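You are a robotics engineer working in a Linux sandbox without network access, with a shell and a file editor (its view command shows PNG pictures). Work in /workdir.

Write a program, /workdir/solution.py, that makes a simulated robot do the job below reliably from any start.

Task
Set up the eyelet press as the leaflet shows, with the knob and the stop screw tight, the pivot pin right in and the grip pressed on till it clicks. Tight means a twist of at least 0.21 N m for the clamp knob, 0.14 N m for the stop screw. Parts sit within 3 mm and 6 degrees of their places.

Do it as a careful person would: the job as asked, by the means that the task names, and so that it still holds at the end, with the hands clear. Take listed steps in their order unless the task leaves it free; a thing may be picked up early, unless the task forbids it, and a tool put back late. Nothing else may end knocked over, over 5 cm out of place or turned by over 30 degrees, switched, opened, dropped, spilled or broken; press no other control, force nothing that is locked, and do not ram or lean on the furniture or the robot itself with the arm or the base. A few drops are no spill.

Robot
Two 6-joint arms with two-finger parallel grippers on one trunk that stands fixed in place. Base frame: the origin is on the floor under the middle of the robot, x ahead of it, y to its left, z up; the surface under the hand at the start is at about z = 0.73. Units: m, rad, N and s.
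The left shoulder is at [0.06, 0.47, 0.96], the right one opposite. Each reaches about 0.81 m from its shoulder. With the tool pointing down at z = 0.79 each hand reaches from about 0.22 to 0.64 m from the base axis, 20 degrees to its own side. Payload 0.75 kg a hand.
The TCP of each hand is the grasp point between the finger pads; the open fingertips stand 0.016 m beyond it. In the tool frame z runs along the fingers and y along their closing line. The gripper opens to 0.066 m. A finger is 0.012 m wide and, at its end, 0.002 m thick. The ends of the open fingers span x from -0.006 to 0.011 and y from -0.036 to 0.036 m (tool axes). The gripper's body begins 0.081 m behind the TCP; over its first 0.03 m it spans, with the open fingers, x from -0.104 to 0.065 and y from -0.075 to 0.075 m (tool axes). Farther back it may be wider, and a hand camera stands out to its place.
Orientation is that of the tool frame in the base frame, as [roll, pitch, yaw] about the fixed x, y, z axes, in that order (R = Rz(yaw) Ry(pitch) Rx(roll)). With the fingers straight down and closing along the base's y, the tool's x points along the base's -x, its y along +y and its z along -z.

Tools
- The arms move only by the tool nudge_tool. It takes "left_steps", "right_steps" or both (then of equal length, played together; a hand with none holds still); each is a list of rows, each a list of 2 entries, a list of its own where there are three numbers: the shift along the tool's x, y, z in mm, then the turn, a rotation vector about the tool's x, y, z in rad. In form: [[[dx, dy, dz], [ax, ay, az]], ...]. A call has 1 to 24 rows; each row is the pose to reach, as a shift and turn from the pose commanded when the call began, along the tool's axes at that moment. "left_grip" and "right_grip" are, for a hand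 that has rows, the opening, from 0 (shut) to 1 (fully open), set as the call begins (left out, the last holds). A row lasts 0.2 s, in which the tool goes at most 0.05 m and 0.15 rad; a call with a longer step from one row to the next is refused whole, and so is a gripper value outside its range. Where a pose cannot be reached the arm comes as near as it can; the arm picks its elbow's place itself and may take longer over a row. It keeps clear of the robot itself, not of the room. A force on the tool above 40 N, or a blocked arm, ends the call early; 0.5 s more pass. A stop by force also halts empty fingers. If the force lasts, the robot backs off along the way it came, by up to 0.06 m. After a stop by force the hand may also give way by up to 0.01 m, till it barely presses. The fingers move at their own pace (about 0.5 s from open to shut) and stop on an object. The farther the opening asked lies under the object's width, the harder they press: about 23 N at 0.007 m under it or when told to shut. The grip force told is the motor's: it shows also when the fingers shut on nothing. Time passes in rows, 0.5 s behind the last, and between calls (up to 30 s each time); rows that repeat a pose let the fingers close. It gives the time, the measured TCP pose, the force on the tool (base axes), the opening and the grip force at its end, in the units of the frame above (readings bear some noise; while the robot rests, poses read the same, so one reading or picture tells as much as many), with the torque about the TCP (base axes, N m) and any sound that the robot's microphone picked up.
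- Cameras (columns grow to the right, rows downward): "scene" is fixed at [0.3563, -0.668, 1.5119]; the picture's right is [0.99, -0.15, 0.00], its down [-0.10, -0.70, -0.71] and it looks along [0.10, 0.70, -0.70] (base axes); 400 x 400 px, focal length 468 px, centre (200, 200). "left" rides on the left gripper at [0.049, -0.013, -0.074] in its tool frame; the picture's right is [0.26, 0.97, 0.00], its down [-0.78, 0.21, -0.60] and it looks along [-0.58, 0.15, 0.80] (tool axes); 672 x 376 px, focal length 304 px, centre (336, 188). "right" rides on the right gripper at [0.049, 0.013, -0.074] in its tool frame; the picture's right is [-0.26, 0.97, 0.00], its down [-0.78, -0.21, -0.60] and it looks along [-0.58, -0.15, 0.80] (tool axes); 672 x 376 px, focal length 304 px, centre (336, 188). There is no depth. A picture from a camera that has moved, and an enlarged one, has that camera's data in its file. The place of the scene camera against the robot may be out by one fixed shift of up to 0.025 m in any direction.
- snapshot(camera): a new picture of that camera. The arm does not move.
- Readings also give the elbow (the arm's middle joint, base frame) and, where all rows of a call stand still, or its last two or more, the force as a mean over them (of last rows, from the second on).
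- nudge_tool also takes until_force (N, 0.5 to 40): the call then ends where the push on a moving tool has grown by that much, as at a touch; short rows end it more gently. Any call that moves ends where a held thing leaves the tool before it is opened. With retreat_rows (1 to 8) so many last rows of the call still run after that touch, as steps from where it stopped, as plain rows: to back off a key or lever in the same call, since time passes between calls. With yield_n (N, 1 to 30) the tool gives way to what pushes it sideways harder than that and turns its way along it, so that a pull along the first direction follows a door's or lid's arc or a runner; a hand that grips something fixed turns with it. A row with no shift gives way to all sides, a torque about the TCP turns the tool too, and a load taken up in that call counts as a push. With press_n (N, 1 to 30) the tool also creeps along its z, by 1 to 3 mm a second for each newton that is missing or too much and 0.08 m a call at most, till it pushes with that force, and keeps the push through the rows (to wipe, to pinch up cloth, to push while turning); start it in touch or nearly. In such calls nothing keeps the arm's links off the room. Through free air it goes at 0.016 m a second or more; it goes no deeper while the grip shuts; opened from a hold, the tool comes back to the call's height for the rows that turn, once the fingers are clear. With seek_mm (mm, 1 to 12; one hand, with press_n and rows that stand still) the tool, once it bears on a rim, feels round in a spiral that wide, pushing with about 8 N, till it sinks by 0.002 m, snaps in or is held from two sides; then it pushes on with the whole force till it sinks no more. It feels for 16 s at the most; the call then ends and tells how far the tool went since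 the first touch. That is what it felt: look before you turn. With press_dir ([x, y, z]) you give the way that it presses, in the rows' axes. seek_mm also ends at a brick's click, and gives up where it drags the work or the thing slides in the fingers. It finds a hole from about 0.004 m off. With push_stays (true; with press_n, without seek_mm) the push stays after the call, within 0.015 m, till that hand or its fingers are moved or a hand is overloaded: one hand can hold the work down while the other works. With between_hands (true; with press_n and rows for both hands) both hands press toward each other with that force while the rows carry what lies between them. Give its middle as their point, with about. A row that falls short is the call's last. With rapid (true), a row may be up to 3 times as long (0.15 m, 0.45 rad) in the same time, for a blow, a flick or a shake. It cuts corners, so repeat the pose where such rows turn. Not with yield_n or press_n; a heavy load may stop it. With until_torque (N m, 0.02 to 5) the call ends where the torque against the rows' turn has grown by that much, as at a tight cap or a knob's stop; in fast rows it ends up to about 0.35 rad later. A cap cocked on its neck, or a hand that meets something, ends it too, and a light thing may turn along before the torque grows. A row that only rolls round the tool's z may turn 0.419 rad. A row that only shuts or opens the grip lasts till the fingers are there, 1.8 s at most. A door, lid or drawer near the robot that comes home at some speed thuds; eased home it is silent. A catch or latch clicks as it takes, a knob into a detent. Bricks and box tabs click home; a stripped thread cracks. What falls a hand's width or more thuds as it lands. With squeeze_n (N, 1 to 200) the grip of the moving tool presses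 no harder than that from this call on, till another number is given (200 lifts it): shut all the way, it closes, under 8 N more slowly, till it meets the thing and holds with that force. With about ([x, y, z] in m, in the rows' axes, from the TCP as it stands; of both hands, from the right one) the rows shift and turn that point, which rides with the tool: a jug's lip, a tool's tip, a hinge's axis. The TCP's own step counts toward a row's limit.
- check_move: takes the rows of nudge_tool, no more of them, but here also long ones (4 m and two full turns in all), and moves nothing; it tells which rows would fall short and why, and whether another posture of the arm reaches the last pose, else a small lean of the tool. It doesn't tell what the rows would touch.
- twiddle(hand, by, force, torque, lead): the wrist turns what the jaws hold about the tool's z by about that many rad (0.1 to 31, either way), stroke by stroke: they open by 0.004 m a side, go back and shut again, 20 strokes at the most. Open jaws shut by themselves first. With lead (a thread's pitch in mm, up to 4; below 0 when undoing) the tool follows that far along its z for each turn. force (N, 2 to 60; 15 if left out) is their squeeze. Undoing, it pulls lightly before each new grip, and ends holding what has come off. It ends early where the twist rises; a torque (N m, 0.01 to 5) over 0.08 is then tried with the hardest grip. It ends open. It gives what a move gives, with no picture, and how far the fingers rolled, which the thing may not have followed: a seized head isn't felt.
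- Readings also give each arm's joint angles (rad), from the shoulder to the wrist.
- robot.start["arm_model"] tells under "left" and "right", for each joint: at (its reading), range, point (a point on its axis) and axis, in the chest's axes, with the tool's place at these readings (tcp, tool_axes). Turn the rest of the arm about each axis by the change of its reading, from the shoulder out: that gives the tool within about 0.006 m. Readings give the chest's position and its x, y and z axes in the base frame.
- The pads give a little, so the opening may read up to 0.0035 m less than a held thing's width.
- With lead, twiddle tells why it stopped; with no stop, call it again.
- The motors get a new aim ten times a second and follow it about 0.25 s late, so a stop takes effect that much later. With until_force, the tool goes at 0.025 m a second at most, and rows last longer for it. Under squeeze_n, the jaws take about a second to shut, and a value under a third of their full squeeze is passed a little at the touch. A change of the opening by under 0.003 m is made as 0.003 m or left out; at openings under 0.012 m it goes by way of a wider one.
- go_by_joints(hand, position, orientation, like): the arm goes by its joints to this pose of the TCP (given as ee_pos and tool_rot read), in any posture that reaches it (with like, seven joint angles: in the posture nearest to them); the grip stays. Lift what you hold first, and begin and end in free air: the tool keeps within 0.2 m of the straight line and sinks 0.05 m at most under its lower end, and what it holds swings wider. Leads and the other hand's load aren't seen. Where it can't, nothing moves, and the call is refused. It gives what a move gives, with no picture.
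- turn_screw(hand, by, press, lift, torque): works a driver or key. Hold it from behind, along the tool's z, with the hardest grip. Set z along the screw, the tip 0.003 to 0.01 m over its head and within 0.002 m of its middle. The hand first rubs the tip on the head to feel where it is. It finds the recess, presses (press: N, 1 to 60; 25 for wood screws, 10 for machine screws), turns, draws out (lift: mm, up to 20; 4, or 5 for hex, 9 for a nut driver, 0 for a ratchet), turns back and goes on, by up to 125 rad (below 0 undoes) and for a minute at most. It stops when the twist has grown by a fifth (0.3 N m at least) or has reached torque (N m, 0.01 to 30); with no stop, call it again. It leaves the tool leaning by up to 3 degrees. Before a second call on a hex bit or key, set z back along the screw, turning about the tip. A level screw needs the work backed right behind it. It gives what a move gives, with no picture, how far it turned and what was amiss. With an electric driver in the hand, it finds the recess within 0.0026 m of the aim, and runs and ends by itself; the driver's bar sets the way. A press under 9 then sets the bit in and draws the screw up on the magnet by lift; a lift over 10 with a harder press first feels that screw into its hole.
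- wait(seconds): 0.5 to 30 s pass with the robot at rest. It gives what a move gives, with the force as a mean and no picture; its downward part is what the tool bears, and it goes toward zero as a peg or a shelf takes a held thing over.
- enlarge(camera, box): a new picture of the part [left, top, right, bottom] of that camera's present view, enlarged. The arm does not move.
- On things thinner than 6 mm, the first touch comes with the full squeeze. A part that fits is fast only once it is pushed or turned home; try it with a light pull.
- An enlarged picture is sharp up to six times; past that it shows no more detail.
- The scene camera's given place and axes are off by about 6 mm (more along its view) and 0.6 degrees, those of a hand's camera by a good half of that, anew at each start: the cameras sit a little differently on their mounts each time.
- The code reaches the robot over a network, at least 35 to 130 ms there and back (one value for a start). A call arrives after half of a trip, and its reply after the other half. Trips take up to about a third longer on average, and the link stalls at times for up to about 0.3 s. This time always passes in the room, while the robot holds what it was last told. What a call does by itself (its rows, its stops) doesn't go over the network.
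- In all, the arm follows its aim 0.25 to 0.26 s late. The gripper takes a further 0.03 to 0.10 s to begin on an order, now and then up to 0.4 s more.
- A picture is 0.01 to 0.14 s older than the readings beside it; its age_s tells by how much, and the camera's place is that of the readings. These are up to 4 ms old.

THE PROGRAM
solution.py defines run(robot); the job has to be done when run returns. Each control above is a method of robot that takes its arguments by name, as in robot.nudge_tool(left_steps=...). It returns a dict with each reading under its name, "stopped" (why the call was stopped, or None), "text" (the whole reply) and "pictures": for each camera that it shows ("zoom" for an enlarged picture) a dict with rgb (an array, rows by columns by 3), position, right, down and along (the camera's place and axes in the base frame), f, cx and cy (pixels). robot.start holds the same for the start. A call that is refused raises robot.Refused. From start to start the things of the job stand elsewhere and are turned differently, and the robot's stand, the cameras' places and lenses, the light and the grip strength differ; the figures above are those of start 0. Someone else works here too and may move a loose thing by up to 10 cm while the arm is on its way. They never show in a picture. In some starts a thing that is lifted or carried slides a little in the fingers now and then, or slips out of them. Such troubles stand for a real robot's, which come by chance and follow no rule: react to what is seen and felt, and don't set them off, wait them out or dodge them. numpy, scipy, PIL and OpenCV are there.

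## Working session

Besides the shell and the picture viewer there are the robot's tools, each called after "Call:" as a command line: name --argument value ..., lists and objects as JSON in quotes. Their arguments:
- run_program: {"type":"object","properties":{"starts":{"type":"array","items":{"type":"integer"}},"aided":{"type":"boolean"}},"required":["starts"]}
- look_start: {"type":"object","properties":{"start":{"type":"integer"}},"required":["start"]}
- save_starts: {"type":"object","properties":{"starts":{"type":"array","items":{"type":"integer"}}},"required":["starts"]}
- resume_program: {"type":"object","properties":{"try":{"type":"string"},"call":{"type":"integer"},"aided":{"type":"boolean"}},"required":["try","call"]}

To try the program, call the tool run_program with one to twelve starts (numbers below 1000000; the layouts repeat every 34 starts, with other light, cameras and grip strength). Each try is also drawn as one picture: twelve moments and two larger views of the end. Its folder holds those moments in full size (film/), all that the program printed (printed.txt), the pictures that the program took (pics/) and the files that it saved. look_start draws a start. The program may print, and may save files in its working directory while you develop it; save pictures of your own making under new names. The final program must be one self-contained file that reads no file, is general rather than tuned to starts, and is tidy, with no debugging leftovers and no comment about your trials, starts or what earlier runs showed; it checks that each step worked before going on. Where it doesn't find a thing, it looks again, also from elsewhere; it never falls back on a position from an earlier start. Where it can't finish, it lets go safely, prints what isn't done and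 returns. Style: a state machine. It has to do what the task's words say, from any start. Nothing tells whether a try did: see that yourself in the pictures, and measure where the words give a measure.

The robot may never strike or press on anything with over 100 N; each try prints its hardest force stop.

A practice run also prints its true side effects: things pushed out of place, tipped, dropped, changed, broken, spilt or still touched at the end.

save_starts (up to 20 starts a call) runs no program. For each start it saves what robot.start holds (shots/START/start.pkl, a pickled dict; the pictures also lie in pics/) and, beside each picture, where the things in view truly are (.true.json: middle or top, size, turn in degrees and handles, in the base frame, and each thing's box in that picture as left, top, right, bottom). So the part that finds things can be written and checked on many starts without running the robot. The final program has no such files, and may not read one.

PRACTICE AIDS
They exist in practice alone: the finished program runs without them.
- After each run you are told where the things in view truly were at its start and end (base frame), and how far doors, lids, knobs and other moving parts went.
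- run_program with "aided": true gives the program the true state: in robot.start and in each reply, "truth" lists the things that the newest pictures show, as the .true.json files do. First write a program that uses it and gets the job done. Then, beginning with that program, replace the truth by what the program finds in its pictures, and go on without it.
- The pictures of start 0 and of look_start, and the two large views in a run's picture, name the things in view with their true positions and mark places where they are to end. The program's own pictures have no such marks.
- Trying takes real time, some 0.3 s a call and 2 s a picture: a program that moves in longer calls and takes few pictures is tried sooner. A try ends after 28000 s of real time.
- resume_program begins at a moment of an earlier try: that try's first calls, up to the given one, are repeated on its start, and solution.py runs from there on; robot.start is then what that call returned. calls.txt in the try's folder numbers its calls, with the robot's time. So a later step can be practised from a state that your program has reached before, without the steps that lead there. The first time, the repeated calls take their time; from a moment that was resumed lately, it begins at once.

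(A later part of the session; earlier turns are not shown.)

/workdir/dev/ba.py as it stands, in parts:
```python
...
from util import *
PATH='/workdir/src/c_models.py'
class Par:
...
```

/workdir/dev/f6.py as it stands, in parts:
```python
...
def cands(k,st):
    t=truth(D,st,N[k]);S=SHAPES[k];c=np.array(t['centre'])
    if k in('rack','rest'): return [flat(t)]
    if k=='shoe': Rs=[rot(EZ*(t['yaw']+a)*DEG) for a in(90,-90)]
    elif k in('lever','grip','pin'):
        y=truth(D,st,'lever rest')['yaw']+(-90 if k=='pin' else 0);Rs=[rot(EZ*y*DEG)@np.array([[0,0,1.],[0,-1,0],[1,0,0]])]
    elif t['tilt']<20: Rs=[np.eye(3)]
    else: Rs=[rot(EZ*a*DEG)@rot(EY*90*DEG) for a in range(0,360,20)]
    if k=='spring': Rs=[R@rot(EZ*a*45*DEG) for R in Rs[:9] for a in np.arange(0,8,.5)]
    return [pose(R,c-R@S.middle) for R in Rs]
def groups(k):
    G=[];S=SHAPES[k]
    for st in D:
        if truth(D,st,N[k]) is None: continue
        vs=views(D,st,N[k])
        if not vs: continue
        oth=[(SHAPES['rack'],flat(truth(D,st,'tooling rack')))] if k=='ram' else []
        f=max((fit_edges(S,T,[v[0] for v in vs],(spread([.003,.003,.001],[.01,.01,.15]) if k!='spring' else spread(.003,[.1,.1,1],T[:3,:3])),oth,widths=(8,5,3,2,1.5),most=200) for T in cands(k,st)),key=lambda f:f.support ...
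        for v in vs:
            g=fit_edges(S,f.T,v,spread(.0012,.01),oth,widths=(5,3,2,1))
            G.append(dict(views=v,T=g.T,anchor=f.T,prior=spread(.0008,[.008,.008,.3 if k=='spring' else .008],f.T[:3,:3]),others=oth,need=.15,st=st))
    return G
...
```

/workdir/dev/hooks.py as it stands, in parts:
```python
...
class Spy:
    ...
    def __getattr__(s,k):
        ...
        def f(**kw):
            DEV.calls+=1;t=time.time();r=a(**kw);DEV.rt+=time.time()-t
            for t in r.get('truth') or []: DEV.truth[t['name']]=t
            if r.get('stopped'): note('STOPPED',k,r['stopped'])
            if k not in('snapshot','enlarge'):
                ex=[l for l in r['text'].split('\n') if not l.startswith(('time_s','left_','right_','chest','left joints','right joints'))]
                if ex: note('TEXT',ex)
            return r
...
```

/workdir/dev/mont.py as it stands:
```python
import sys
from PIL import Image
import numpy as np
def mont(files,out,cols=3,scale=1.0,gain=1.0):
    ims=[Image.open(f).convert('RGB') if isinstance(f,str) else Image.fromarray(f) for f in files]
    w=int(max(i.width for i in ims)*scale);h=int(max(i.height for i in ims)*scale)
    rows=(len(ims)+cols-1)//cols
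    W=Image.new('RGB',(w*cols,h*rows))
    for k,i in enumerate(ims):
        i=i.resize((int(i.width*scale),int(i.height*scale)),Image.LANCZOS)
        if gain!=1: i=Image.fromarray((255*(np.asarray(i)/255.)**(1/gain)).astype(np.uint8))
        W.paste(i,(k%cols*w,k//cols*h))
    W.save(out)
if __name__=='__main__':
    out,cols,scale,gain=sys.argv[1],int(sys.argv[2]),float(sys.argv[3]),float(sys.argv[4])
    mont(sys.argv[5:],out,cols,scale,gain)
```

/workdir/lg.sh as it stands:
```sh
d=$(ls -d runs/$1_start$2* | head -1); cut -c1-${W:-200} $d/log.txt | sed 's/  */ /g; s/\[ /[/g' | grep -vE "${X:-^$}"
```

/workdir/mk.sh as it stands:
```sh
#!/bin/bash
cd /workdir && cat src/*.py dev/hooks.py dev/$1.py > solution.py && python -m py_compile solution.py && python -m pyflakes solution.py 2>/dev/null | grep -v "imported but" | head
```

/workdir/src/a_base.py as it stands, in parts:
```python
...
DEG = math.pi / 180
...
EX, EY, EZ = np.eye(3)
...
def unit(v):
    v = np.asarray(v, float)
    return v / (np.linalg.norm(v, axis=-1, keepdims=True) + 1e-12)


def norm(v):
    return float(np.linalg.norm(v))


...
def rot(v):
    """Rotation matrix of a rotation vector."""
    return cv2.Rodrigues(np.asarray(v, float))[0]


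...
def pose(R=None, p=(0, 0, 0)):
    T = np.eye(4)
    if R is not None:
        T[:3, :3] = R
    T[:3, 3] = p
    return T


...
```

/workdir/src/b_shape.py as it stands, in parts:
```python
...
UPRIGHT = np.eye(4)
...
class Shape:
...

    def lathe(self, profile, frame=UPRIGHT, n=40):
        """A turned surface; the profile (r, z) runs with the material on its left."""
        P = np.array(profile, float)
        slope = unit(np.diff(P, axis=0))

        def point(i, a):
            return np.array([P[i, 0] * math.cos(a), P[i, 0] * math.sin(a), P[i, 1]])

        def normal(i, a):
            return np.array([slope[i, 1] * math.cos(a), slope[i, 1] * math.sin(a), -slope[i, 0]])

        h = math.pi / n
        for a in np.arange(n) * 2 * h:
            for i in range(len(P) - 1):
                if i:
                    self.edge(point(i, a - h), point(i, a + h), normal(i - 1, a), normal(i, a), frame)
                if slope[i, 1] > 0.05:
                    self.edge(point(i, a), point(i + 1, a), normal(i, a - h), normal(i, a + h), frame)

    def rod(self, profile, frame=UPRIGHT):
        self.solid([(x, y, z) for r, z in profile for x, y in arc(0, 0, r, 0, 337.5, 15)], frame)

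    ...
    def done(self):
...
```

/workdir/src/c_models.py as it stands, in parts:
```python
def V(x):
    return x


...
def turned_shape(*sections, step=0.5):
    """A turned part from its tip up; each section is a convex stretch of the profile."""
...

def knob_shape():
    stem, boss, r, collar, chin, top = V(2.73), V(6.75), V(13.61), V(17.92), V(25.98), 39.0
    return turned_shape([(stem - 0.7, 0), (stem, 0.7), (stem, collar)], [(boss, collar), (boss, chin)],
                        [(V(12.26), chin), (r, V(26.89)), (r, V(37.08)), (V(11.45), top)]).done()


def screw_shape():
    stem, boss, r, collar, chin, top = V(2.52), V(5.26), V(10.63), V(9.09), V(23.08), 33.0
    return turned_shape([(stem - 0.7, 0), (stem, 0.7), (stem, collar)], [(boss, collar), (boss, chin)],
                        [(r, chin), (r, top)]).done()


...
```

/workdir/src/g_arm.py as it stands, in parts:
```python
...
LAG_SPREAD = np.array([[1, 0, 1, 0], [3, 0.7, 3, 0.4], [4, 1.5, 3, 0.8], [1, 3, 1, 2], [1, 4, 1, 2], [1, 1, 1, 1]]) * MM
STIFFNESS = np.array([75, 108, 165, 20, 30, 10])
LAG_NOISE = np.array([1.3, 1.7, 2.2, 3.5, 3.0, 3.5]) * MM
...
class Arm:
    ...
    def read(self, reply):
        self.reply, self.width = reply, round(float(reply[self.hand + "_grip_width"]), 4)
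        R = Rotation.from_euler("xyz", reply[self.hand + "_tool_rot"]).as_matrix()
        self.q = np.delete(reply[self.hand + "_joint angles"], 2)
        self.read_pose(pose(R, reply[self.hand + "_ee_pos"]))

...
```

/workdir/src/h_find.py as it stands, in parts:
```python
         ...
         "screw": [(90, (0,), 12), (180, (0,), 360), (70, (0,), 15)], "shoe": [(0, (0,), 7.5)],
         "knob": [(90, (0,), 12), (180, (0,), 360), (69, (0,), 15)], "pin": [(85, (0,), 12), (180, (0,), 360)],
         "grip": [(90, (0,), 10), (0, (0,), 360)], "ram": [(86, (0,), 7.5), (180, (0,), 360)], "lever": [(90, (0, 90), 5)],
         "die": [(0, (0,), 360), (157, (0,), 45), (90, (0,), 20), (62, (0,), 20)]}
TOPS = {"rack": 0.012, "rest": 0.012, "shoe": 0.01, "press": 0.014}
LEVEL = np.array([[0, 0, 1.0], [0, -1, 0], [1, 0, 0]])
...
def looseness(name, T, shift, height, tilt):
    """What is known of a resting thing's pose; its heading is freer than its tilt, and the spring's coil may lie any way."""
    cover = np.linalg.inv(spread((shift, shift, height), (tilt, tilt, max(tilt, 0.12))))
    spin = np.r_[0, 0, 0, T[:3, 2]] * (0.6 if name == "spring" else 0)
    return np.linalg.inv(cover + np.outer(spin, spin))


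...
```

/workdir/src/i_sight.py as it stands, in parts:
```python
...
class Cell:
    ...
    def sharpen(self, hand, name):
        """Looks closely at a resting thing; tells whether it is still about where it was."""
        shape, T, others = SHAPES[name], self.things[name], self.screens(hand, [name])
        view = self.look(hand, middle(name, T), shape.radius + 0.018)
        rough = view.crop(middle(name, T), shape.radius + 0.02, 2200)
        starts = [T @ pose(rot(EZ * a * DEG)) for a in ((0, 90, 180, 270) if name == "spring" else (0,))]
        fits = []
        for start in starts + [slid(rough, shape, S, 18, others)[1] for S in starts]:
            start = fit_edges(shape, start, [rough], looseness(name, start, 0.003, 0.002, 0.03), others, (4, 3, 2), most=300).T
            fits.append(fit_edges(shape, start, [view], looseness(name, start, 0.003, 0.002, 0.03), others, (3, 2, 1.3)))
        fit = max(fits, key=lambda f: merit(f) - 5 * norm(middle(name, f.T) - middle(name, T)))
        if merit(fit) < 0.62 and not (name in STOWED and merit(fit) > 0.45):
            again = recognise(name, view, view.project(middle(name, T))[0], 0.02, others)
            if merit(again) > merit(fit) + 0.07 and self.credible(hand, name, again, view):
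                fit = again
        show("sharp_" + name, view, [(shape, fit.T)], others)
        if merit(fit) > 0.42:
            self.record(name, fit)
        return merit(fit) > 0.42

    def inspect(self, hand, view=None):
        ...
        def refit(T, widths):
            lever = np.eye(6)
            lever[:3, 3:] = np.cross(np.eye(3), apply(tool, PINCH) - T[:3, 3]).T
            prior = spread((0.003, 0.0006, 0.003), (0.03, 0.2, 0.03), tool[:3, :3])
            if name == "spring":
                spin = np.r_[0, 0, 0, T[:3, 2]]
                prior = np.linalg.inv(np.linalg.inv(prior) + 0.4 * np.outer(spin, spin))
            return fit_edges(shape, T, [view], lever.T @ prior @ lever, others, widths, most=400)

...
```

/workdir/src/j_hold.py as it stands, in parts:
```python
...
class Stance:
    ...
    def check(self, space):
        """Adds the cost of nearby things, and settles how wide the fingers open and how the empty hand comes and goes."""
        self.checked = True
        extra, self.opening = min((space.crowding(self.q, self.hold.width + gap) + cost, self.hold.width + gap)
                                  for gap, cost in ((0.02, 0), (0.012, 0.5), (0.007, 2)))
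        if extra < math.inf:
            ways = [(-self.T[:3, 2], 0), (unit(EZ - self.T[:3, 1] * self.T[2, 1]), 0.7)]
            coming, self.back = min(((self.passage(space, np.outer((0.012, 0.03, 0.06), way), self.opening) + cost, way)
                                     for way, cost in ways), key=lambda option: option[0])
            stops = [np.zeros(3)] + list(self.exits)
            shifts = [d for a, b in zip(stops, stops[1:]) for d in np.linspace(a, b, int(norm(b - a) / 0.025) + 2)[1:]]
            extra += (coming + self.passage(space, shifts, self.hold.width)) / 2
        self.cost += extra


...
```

```bash
cd /workdir && bash lg.sh 016; rm -f pics/m*.png; python dev/mont.py pics/m.png 4 0.55 1 $(ls runs/016_start17/dbg/* | grep -v shoe | head -24)
```

```text
[92] record shoe 0.853 [242.1 118.86 734.59] [-0. -0. 1.] 1.28
[94] record shoe 0.866 [241.78 119.06 734.53] [0. -0. 1.] 1.32
[96] at part [-0.31 0.56 0.58]
[97] gripped shoe 29.6 34
[99] inspect shoe 0.902 280 [-0.27 0.4 0.02] [0.28 -0.24 -0.1 ] 29.6
[99] TRUE shoe [-136.68 31.04 38.73] yaw 52 tilt 1 {'foot_top_z': [0.763, 0.774]}
[102] press left 0.819 210 [-0.62 0.57 0.3 ]
[103] inspect shoe 0.845 277 [0.06 -0.28 -0.03] [0.11 -0.08 -0.04] 29.6
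[103] HELD shoe at [-62.35 -0.33 33.19] z [-0.05 0.28 57.3 ] x [57.3 -0.19 0.05]
[105] press left 0.798 245 [-0.8 0.16 0.21]
[106] inspect shoe 0.863 279 [0.5 -0.19 -0.85] [-0.25 0.28 0.09] 29.6
[106] HELD shoe at [-62.64 0.67 15.17] z [0.22 -0.51 57.29] x [57.29 0.4 -0.21]
[107] HELD shoe at [-61.59 -0.82 15.05] z [-0.11 -0.08 57.3 ] x [57.3 0.23 0.11]
[108] STEP 46 46.7 [0. -0.1 0.4]
[109] STEP 30 30.8 [0. -0.07 0.41]
[110] STEP 14 15.3 [0. -0.13 0.77]
[111] STEP -2 6.5 [0. 0.82 1.2 ]
[111] FT left F [-14.7 20.21 9.2 ] M [-0.25 -0.14 -0.13] pinch [-42.84 -0.7 24.86] dq [14. -2. 5. 15. 3. -0.] w 29.6
[113] STOPPED nudge_tool stopped in row 3 (left hand): the force on the tool passed its limit at 40 N (the readings are from after the stop); the commanded pose is now the measured one
[113] TEXT ['stops so far: 1, the hardest at 40 N', 'stopped in row 3 (left hand): the force on the tool passed its limit at 40 N (the readings are from after the stop); the commanded pose is now the 
[114] TEXT ['stops so far: 1, the hardest at 40 N']
[114] KP 1 57.7 [3.3 73.98 4.16 13.92 -8.24 -5.55] [0.19 11.58 2.78 0.64 -2.54 -0.07]
[115] STOPPED nudge_tool stopped in row 4 (left hand): the force on the tool passed its limit at 40 N (the readings are from after the stop); the commanded pose is now the measured one
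[115] TEXT ['stops so far: 2, the hardest at 40 N', 'stopped in row 4 (left hand): the force on the tool passed its limit at 40 N (the readings are from after the stop); the commanded pose is now the 
[116] TEXT ['stops so far: 2, the hardest at 40 N']
[117] TEXT ['stops so far: 2, the hardest at 40 N']
[117] KP 2 135.7 [14.17 -53.88 -7.39 -1.78 12.29 -9.73] [1.18 -7.31 -0.33 -0.18 2.25 -0.14]
[118] TEXT ['stops so far: 2, the hardest at 40 N']
[119] STOPPED nudge_tool stopped in row 3 (left hand): the force on the tool passed its limit at 40 N (the readings are from after the stop); the commanded pose is now the measured one
[119] TEXT ['stops so far: 3, the hardest at 40 N', 'stopped in row 3 (left hand): the force on the tool passed its limit at 40 N (the readings are from after the stop); the commanded pose is now the 
[120] TEXT ['stops so far: 3, the hardest at 40 N']
[120] KP 3 356.6 [-13.44 75.68 15. 6.47 0.45 -0.44] [-1.72 12.74 5.35 0.82 -0.67 0.06]
[121] TEXT ['stops so far: 3, the hardest at 40 N']
[122] TEXT ['stops so far: 3, the hardest at 40 N']
[122] KP 4 40.6 [8.63 2.17 2.71 47.71 0.42 22.33] [2.79 -1.04 0.57 1.94 -0.52 0.73]
[123] TEXT ['stops so far: 3, the hardest at 40 N']
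[124] STOPPED nudge_tool stopped in row 3 (left hand): the force on the tool passed its limit at 50 N (the readings are from after the stop); the commanded pose is now the measured one
[124] TEXT ['stops so far: 4, the hardest at 50 N', 'stopped in row 3 (left hand): the force on the tool passed its limit at 50 N (the readings are from after the stop); the commanded pose is now the 
[125] TEXT ['stops so far: 4, the hardest at 50 N']
[125] KP 5 -12.2 [-15.8 68.47 10.63 3.98 14.58 1.14] [-2.15 10.56 4. 0.21 -0.18 -0. ]
[126] TEXT ['stops so far: 4, the hardest at 50 N']
[127] TEXT ['stops so far: 4, the hardest at 50 N']
[127] KP 6 14.3 [-1.45 0.63 -1.44 3.56 0.4 97.63] [-0.3 -3.18 -1.77 0.99 -0.2 1.39]
[128] TEXT ['stops so far: 4, the hardest at 50 N']
[128] FT left F [-20.5 4.57 -12.8 ] M [-0.49 0.61 0.07] pinch [-42.96 -0.68 23.65] dq [12. 1. 3. 17. 1. -0.] w 29.6
[129] inspect shoe 0.893 295 [-0.68 0.09 -1.75] [-0. -1.07 -0. ] 29.6
[129] TRUE shoe [-41.72 -1.93 18.44] yaw -78 tilt 0 {'foot_top_z': [0.744, 0.755]}
[129] HELD shoe at [-6.2 -0.7 14.4] z [-0.38 -0.08 57.29] x [57.29 0.32 0.39]
[130] TEXT ['stops so far: 4, the hardest at 50 N']
[131] TEXT ['stops so far: 4, the hardest at 50 N']
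[132] TEXT ['stops so far: 4, the hardest at 50 N']
[133] record shoe 0.819 [342.79 108.14 748.97] [0. -0. 1.] -2
[133] TRUE shoe [-41.72 -1.93 18.44] yaw -78 tilt 0 {'foot_top_z': [0.744, 0.754]}
[133] RESULT [[0. -0. 1000. ]
 [-6.47 0.1 13.65]]
[134] TEXT ['stops so far: 4, the hardest at 50 N']
[135] TEXT ['stops so far: 4, the hardest at 50 N']
[136] TEXT ['stops so far: 4, the hardest at 50 N']
[137] record die 0.713 [420.12 480.18 741.92] [0. 0. 1.] -1.35
[138] TEXT ['stops so far: 4, the hardest at 50 N']
[139] record die 0.707 [419.99 480.51 741.88] [0. -0. 1.] -1.01
[140] TEXT ['stops so far: 4, the hardest at 50 N']
[141] TEXT ['stops so far: 4, the hardest at 50 N']
[141] at part [-0.14 0.6 0.36]
[142] TEXT ['stops so far: 4, the hardest at 50 N']
[142] gripped die 20.4 33.2
[143] TEXT ['stops so far: 4, the hardest at 50 N']
[144] inspect die 0.805 280 [0.04 -0.03 -0.71] [0.19 0.49 -0.23] 20.4
[144] TRUE die [110.53 347.4 46.44] yaw -80 tilt 0 {'foot_top_z': [0.765, 0.789]}
[145] TEXT ['stops so far: 4, the hardest at 50 N']
[146] TEXT ['stops so far: 4, the hardest at 50 N']
[147] TEXT ['stops so far: 4, the hardest at 50 N']
[148] TEXT ['stops so far: 4, the hardest at 50 N']
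[149] TEXT ['stops so far: 4, the hardest at 50 N']
[150] TEXT ['stops so far: 4, the hardest at 50 N']
[151] press left 0.859 254 [-0.24 0.25 -0.25]
[152] inspect die 0.846 284 [0.87 -0.03 3.31] [-0.21 -3.98 0.21] 20.4
[152] HELD die at [3.24 1.02 25.23] z [-3.76 -1.34 57.16] x 
[153] TEXT ['stops so far: 4, the hardest at 50 N']
[154] TEXT ['stops so far: 4, the hardest at 50 N']
[155] TEXT ['stops so far: 4, the hardest at 50 N']
[156] TEXT ['stops so far: 4, the hardest at 50 N']
[157] press left 0.856 261 [0.03 0.03 -0.03]
[158] inspect die 0.846 283 [-0.02 0.03 0.06] [-0.06 -0.08 0.07] 20.4
[158] HELD die at [-1.12 -0.46 27.09] z [-0.06 0. 57.3 ] x 
[159] TEXT ['stops so far: 4, the hardest at 50 N']
[160] TEXT ['stops so far: 4, the hardest at 50 N']
[161] TEXT ['stops so far: 4, the hardest at 50 N']
[162] TEXT ['stops so far: 4, the hardest at 50 N']
[162] HELD die at [-1.24 -0.17 26.84] z [0.04 -0.17 57.3 ] x 
[163] TEXT ['stops so far: 4, the hardest at 50 N']
[164] TEXT ['stops so far: 4, the hardest at 50 N']
[166] press right 0.718 483 [-0.44 1.05 0.84]
[166] OBS 0.81 198 [-0.21 -1.2 -0.03] ray [0.36 0.93 -0.11]
[167] TEXT ['stops so far: 4, the hardest at 50 N']
[167] STEP 8.67 9.95 [-0.36 0.53 -0. ]
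[168] TEXT ['stops so far: 4, the hardest at 50 N']
[168] STEP 4.33 9.87 [-0.78 0.9 -0. ]
[169] TEXT ['stops so far: 4, the hardest at 50 N']
[169] STEP 0 9.83 [-1.37 1.4 -0. ]
[169] FT left F [-11.85 23.09 18.4 ] M [-0.26 -0.33 -0.39] pinch [-1.83 -2.05 46.37] dq [2. -19. 4. -9. 11. 4.] w 20.4
[170] inspect die 0.844 284 [-0.01 -0.02 -0.23] [-0.31 0.98 0.33] 20.4
[170] TRUE die [-0.67 -3.4 35.62] yaw -5 tilt 0 {'foot_top_z': [0.754, 0.778]}
[170] HELD die at [0.86 -1.62 24.16] z [0.21 0.32 57.29] x 
[171] TEXT ['stops so far: 4, the hardest at 50 N']
[172] TEXT ['stops so far: 4, the hardest at 50 N']
[173] TEXT ['stops so far: 4, the hardest at 50 N']
[174] record die 0.804 [382.09 115.15 766.2 ] [0. 0. 1.] -10.6
[174] TRUE die [-0.67 -3.4 35.62] yaw -5 tilt 0 {'foot_top_z': [0.754, 0.777]}
[174] RESULT [[0. 0. 1000. ]
 [0.83 -1.52 24.24]]
[175] TEXT ['stops so far: 4, the hardest at 50 N']
[176] TEXT ['stops so far: 4, the hardest at 50 N']
[177] TEXT ['stops so far: 4, the hardest at 50 N']
[178] TEXT ['stops so far: 4, the hardest at 50 N']
[179] record knob 0.535 [427.08 319.34 743.74] [-0.65 -0.76 -0. ] -0.908
[180] TEXT ['stops so far: 4, the hardest at 50 N']
[181] record knob 0.441 [427.28 319.87 743.67] [-0.64 -0.77 -0. ] -0.354
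[182] TEXT ['stops so far: 4, the hardest at 50 N']
[183] TEXT ['stops so far: 4, the hardest at 50 N']
[184] TEXT ['stops so far: 4, the hardest at 50 N']
[185] TEXT ['stops so far: 4, the hardest at 50 N']
[185] at part [-0.39 0. 0.53]
[186] TEXT ['stops so far: 4, the hardest at 50 N']
[186] gripped knob 26.4 33.3
[187] TEXT ['stops so far: 4, the hardest at 50 N']
[188] inspect knob 0.503 301 [-0.68 -0.13 0.57] [0.52 -0. 0.89] 26.4
[188] TRUE knob [83.71 186.4 49.62] yaw 15 tilt 90 {'foot_top_z': [0.766, 0.794]}
[189] TEXT ['stops so far: 4, the hardest at 50 N']
[190] TEXT ['stops so far: 4, the hardest at 50 N']
[191] TEXT ['stops so far: 4, the hardest at 50 N']
[192] press left 0.851 312 [-0.51 -0.07 -0.24]
[193] inspect knob 0.509 300 [0.91 -0.17 -1.38] [-0.08 0.76 -0.11] 26.4
[193] HELD knob at [-61.78 2. 28.85] z [-0.4 -1.08 57.28] x 
[194] TEXT ['stops so far: 4, the hardest at 50 N']
[195] TEXT ['stops so far: 4, the hardest at 50 N']
[196] press left 0.847 321 [-0.19 -0.01 -0.03]
[197] inspect knob 0.51 301 [0.07 0.13 0.17] [-0.34 0.26 -0.56] 26.4
[197] HELD knob at [-59.19 -0.4 27.81] z [-0.71 0.64 57.29] x 
[198] TEXT ['stops so far: 4, the hardest at 50 N']
[199] TEXT ['stops so far: 4, the hardest at 50 N']
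[199] HELD knob at [-60.17 0.53 27.16] z [0.09 -0.34 57.29] x 
[200] TEXT ['stops so far: 4, the hardest at 50 N']
[201] TEXT ['stops so far: 4, the hardest at 50 N']
[203] press right 0.752 616 [-0.18 -0.09 -0.37]
[203] OBS 0.752 173 [0.5 -0.31 0.78] ray [-0.46 0.83 -0.3 ]
[204] TEXT ['stops so far: 4, the hardest at 50 N']
[204] STEP 18.4 17.9 [-0.47 0.7 -0. ]
[205] TEXT ['stops so far: 4, the hardest at 50 N']
[205] STEP 14.8 17.8 [-0.63 0.9 -0. ]
[206] TEXT ['stops so far: 4, the hardest at 50 N']
[206] STEP 11.2 17.8 [-0.78 0.98 -0. ]
[206] FT left F [-3.87 9.38 12.6 ] M [0.49 0.05 0.24] pinch [-58.12 0.35 54.02] dq [-2. -13. -0. 0. 8. -3.] w 26.4
[207] inspect knob 0.487 297 [0.12 0.05 -0.27] [-0.21 -0.14 -0.35] 26.4
[207] TRUE knob [-60.7 -3.22 43.57] yaw -128.0 tilt 1 {'foot_top_z': [0.754, 0.793]}
[207] HELD knob at [-59.34 -1.16 23.55] z [-0.3 0.7 57.29] x 
[207] DUMP held real 225 robot 212
[208] TEXT ['stops so far: 4, the hardest at 50 N']
[209] TEXT ['stops so far: 4, the hardest at 50 N']
[210] TEXT ['stops so far: 4, the hardest at 50 N']
[211] try knob 0.363 381 0.39 False [315.96 93.22 757.88] 13.8
[211] TRUE knob [-63.1 -88.51 13.57] yaw -172.0 tilt 90 {'foot_top_z': [0.729, 0.759]}
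[211] RESULT [[-5.3 12.21 999.91]
 [-59.34 -1.16 23.55]]
[211] DUMP end real 238 robot 225
```

View /workdir/pics/m.png

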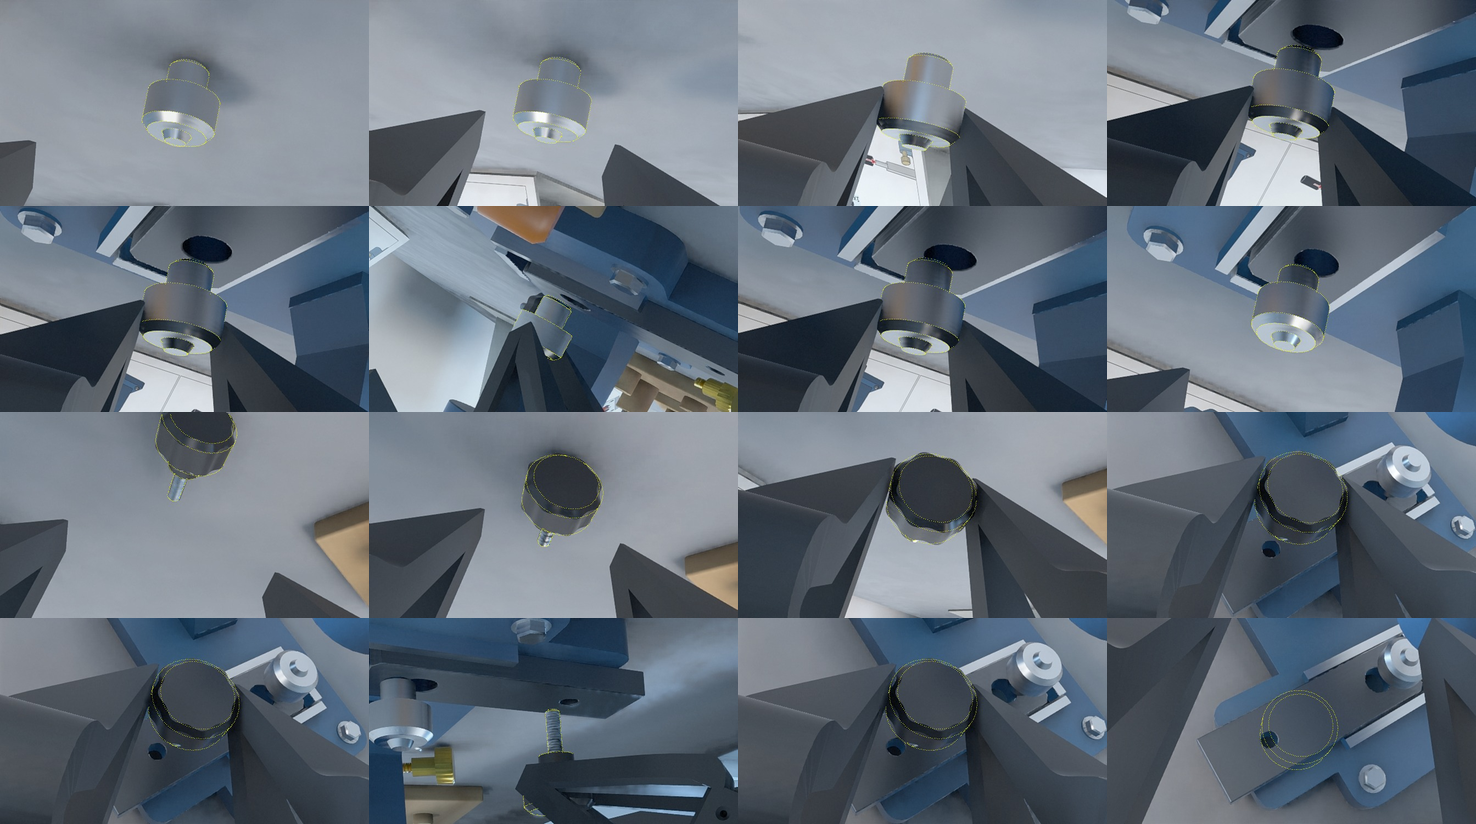

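```bash
cd /workdir && python - <<'E'
p='src/b_shape.py';s=open(p).read()
a=s.index("    def lathe(");b=s.index("        h = math.pi / n")
s=s[:a]+'''    def lathe(self, profile, frame=UPRIGHT, n=40, flute=0.0):
        """A turned surface, with eight flutes if they have a depth; the profile (r, z) runs with the material on its left."""
        P = np.array(profile, float)
        slope = unit(np.diff(P, axis=0))

        def outward(a):
            return np.array([math.cos(a), math.sin(a), 0]) * (1 - flute * math.sin(4 * a) ** 2)

        def point(i, a):
            return outward(a) * P[i, 0] + EZ * P[i, 1]

        def normal(i, a):
            return np.cross(outward(a + h) - outward(a - h), outward(a) * slope[i, 0] + EZ * slope[i, 1])

'''+s[b:]
open(p,'w').write(s)
p='src/c_models.py';s=open(p).read()
a=s.index("def knob_shape");b=s.index("def screw_shape")
s=s[:a]+'''def knob_shape():
    stem, boss, r, collar, chin, top = V(2.73), V(6.75), 14.0, V(17.92), V(25.98), 39.0
    s = turned_shape([(stem - 0.7, 0), (stem, 0.7), (stem, collar)], [(boss, collar), (boss, chin)])
    head = [(V(12.6), chin), (r, V(26.89)), (r, V(37.08)), (V(11.9), top)]
    s.lathe([(boss, chin)] + head + [(0, top)], n=64, flute=V(1.0) / r)
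    s.rod([(radius - 0.4, z) for radius, z in head])
    return s.done()


'''+s[b:]
open(p,'w').write(s)
p='src/j_hold.py';s=open(p).read()
s=s.replace("for d in np.linspace(a, b, int(norm(b - a) / 0.025) + 2)[1:]]","for d in np.linspace(a, b, int(norm(b - a) / 0.025) + 2)]")
open(p,'w').write(s)
p='src/g_arm.py';s=open(p).read()
s=s.replace("[75, 108, 165, 20, 30, 10]","[90, 135, 200, 40, 80, 14]")
open(p,'w').write(s)
p='src/h_find.py';s=open(p).read()
s=s.replace('''(0.6 if name == "spring" else 0)''','''(0.6 if name in SPINS else 0)''').replace("and the spring's coil may lie any way.","and coils and flutes may lie any way.")
s=s.replace('''TOPS = {''','''SPINS = {"spring": (0, 90, 180, 270), "knob": (0, 15, 30)}
TOPS = {''')
s=s.replace('''"knob": [(90, (0,), 12), (180, (0,), 360), (69, (0,), 15)]''','''"knob": [(90, (0, 22), 12), (180, (0, 15, 30), 360), (69, (0,), 15)]''')
open(p,'w').write(s)
p='src/i_sight.py';s=open(p).read()
s=s.replace('''((0, 90, 180, 270) if name == "spring" else (0,))''','''SPINS.get(name, (0,))''').replace('''if name == "spring":
                spin''','''if name in SPINS:
                spin''')
open(p,'w').write(s)
p='dev/hooks.py';s=open(p).read()
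s=s.replace("'right joints'))]","'right joints','stops so far','stopped in'))]")
open(p,'w').write(s)
p='dev/f6.py';s=open(p).read()
s=s.replace("    return [pose(R,c-R@S.middle) for R in Rs]","    if k=='knob': Rs=[R@rot(EZ*a*DEG) for R in Rs for a in (0,11,22,33)]\n    return [pose(R,c-R@S.middle) for R in Rs]")
s=s.replace("if k!='spring' else","if k not in('spring','knob') else").replace(".3 if k=='spring' else",".3 if k in('spring','knob') else")
open(p,'w').write(s)
E
rm -f pics/m*.png; python dev/f6.py s knob
```

```text
knob_shape 0 12 support 0.689 rms 0.73
knob_shape 7 12 support 0.697 rms 0.70
2.7>2.70 6.8>6.73 17.9>17.91 26.0>26.00 12.6>12.86 26.9>26.97 37.1>37.04 11.9>11.94 1.0>1.33
```

View /workdir/pics/m.png

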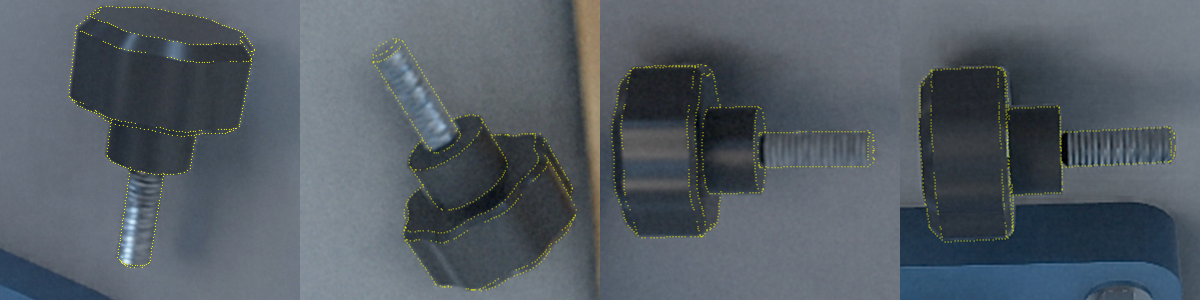

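```bash
cd /workdir && wc -l src/*.py dev/*.py && cat mk.sh lg.sh sur.sh
```

```text
   142 src/a_base.py
   120 src/b_shape.py
   237 src/c_models.py
   211 src/d_vision.py
   139 src/e_plan.py
    88 src/f_calib.py
   162 src/g_arm.py
   167 src/h_find.py
   355 src/i_sight.py
   147 src/j_hold.py
   135 src/k_work.py
    43 dev/ba.py
     6 dev/d10.py
    15 dev/d7.py
    18 dev/f1.py
    38 dev/f10.py
    22 dev/f2.py
    31 dev/f3.py
     8 dev/f4.py
    15 dev/f5.py
    37 dev/f6.py
     9 dev/f7.py
    15 dev/f8.py
    13 dev/f9.py
    51 dev/hooks.py
    24 dev/k0.py
    29 dev/k1.py
    33 dev/k2.py
    17 dev/k3.py
     6 dev/k4.py
    17 dev/lay.py
    16 dev/mont.py
    19 dev/p1.py
    28 dev/p2.py
    30 dev/t1.py
    33 dev/t2.py
    28 dev/t3.py
    57 dev/t4.py
    27 dev/t5.py
    13 dev/t6.py
    12 dev/t7.py
    43 dev/t8.py
    49 dev/tri.py
    32 dev/util.py
     9 dev/v10.py
    17 dev/v11.py
    12 dev/v12.py
     4 dev/v13.py
    10 dev/v14.py
     7 dev/v15.py
    10 dev/v5.py
    11 dev/v6.py
     9 dev/v7.py
     9 dev/v8.py
    13 dev/v9.py
  2848 total
#!/bin/bash
cd /workdir && cat src/*.py dev/hooks.py dev/$1.py > solution.py && python -m py_compile solution.py && python -m pyflakes solution.py 2>/dev/null | grep -v "imported but" | head
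d=$(ls -d runs/$1_start$2* | head -1); cut -c1-${W:-200} $d/log.txt | sed 's/  */ /g; s/\[ /[/g' | grep -vE "${X:-^$}"
for d in runs/$1_start*; do echo == $d; grep -E "ERR|MISSING|DUMP sur|Trace|Error" $d/log.txt | cut -d' ' -f3- | sed 's/\.[0-9]*//g; s/  */ /g' | tr '\n' ';'; echo; [ -n "$2" ] && grep -E "try|record" $d/log.txt | awk '$2=="try" && $4>0.4 && $6>0.2{printf "%s %s %.2f/%s/%.1f; ",$1,$3,$4,$5,$6} $2=="record"{printf "<<REC "}'; echo; done
```

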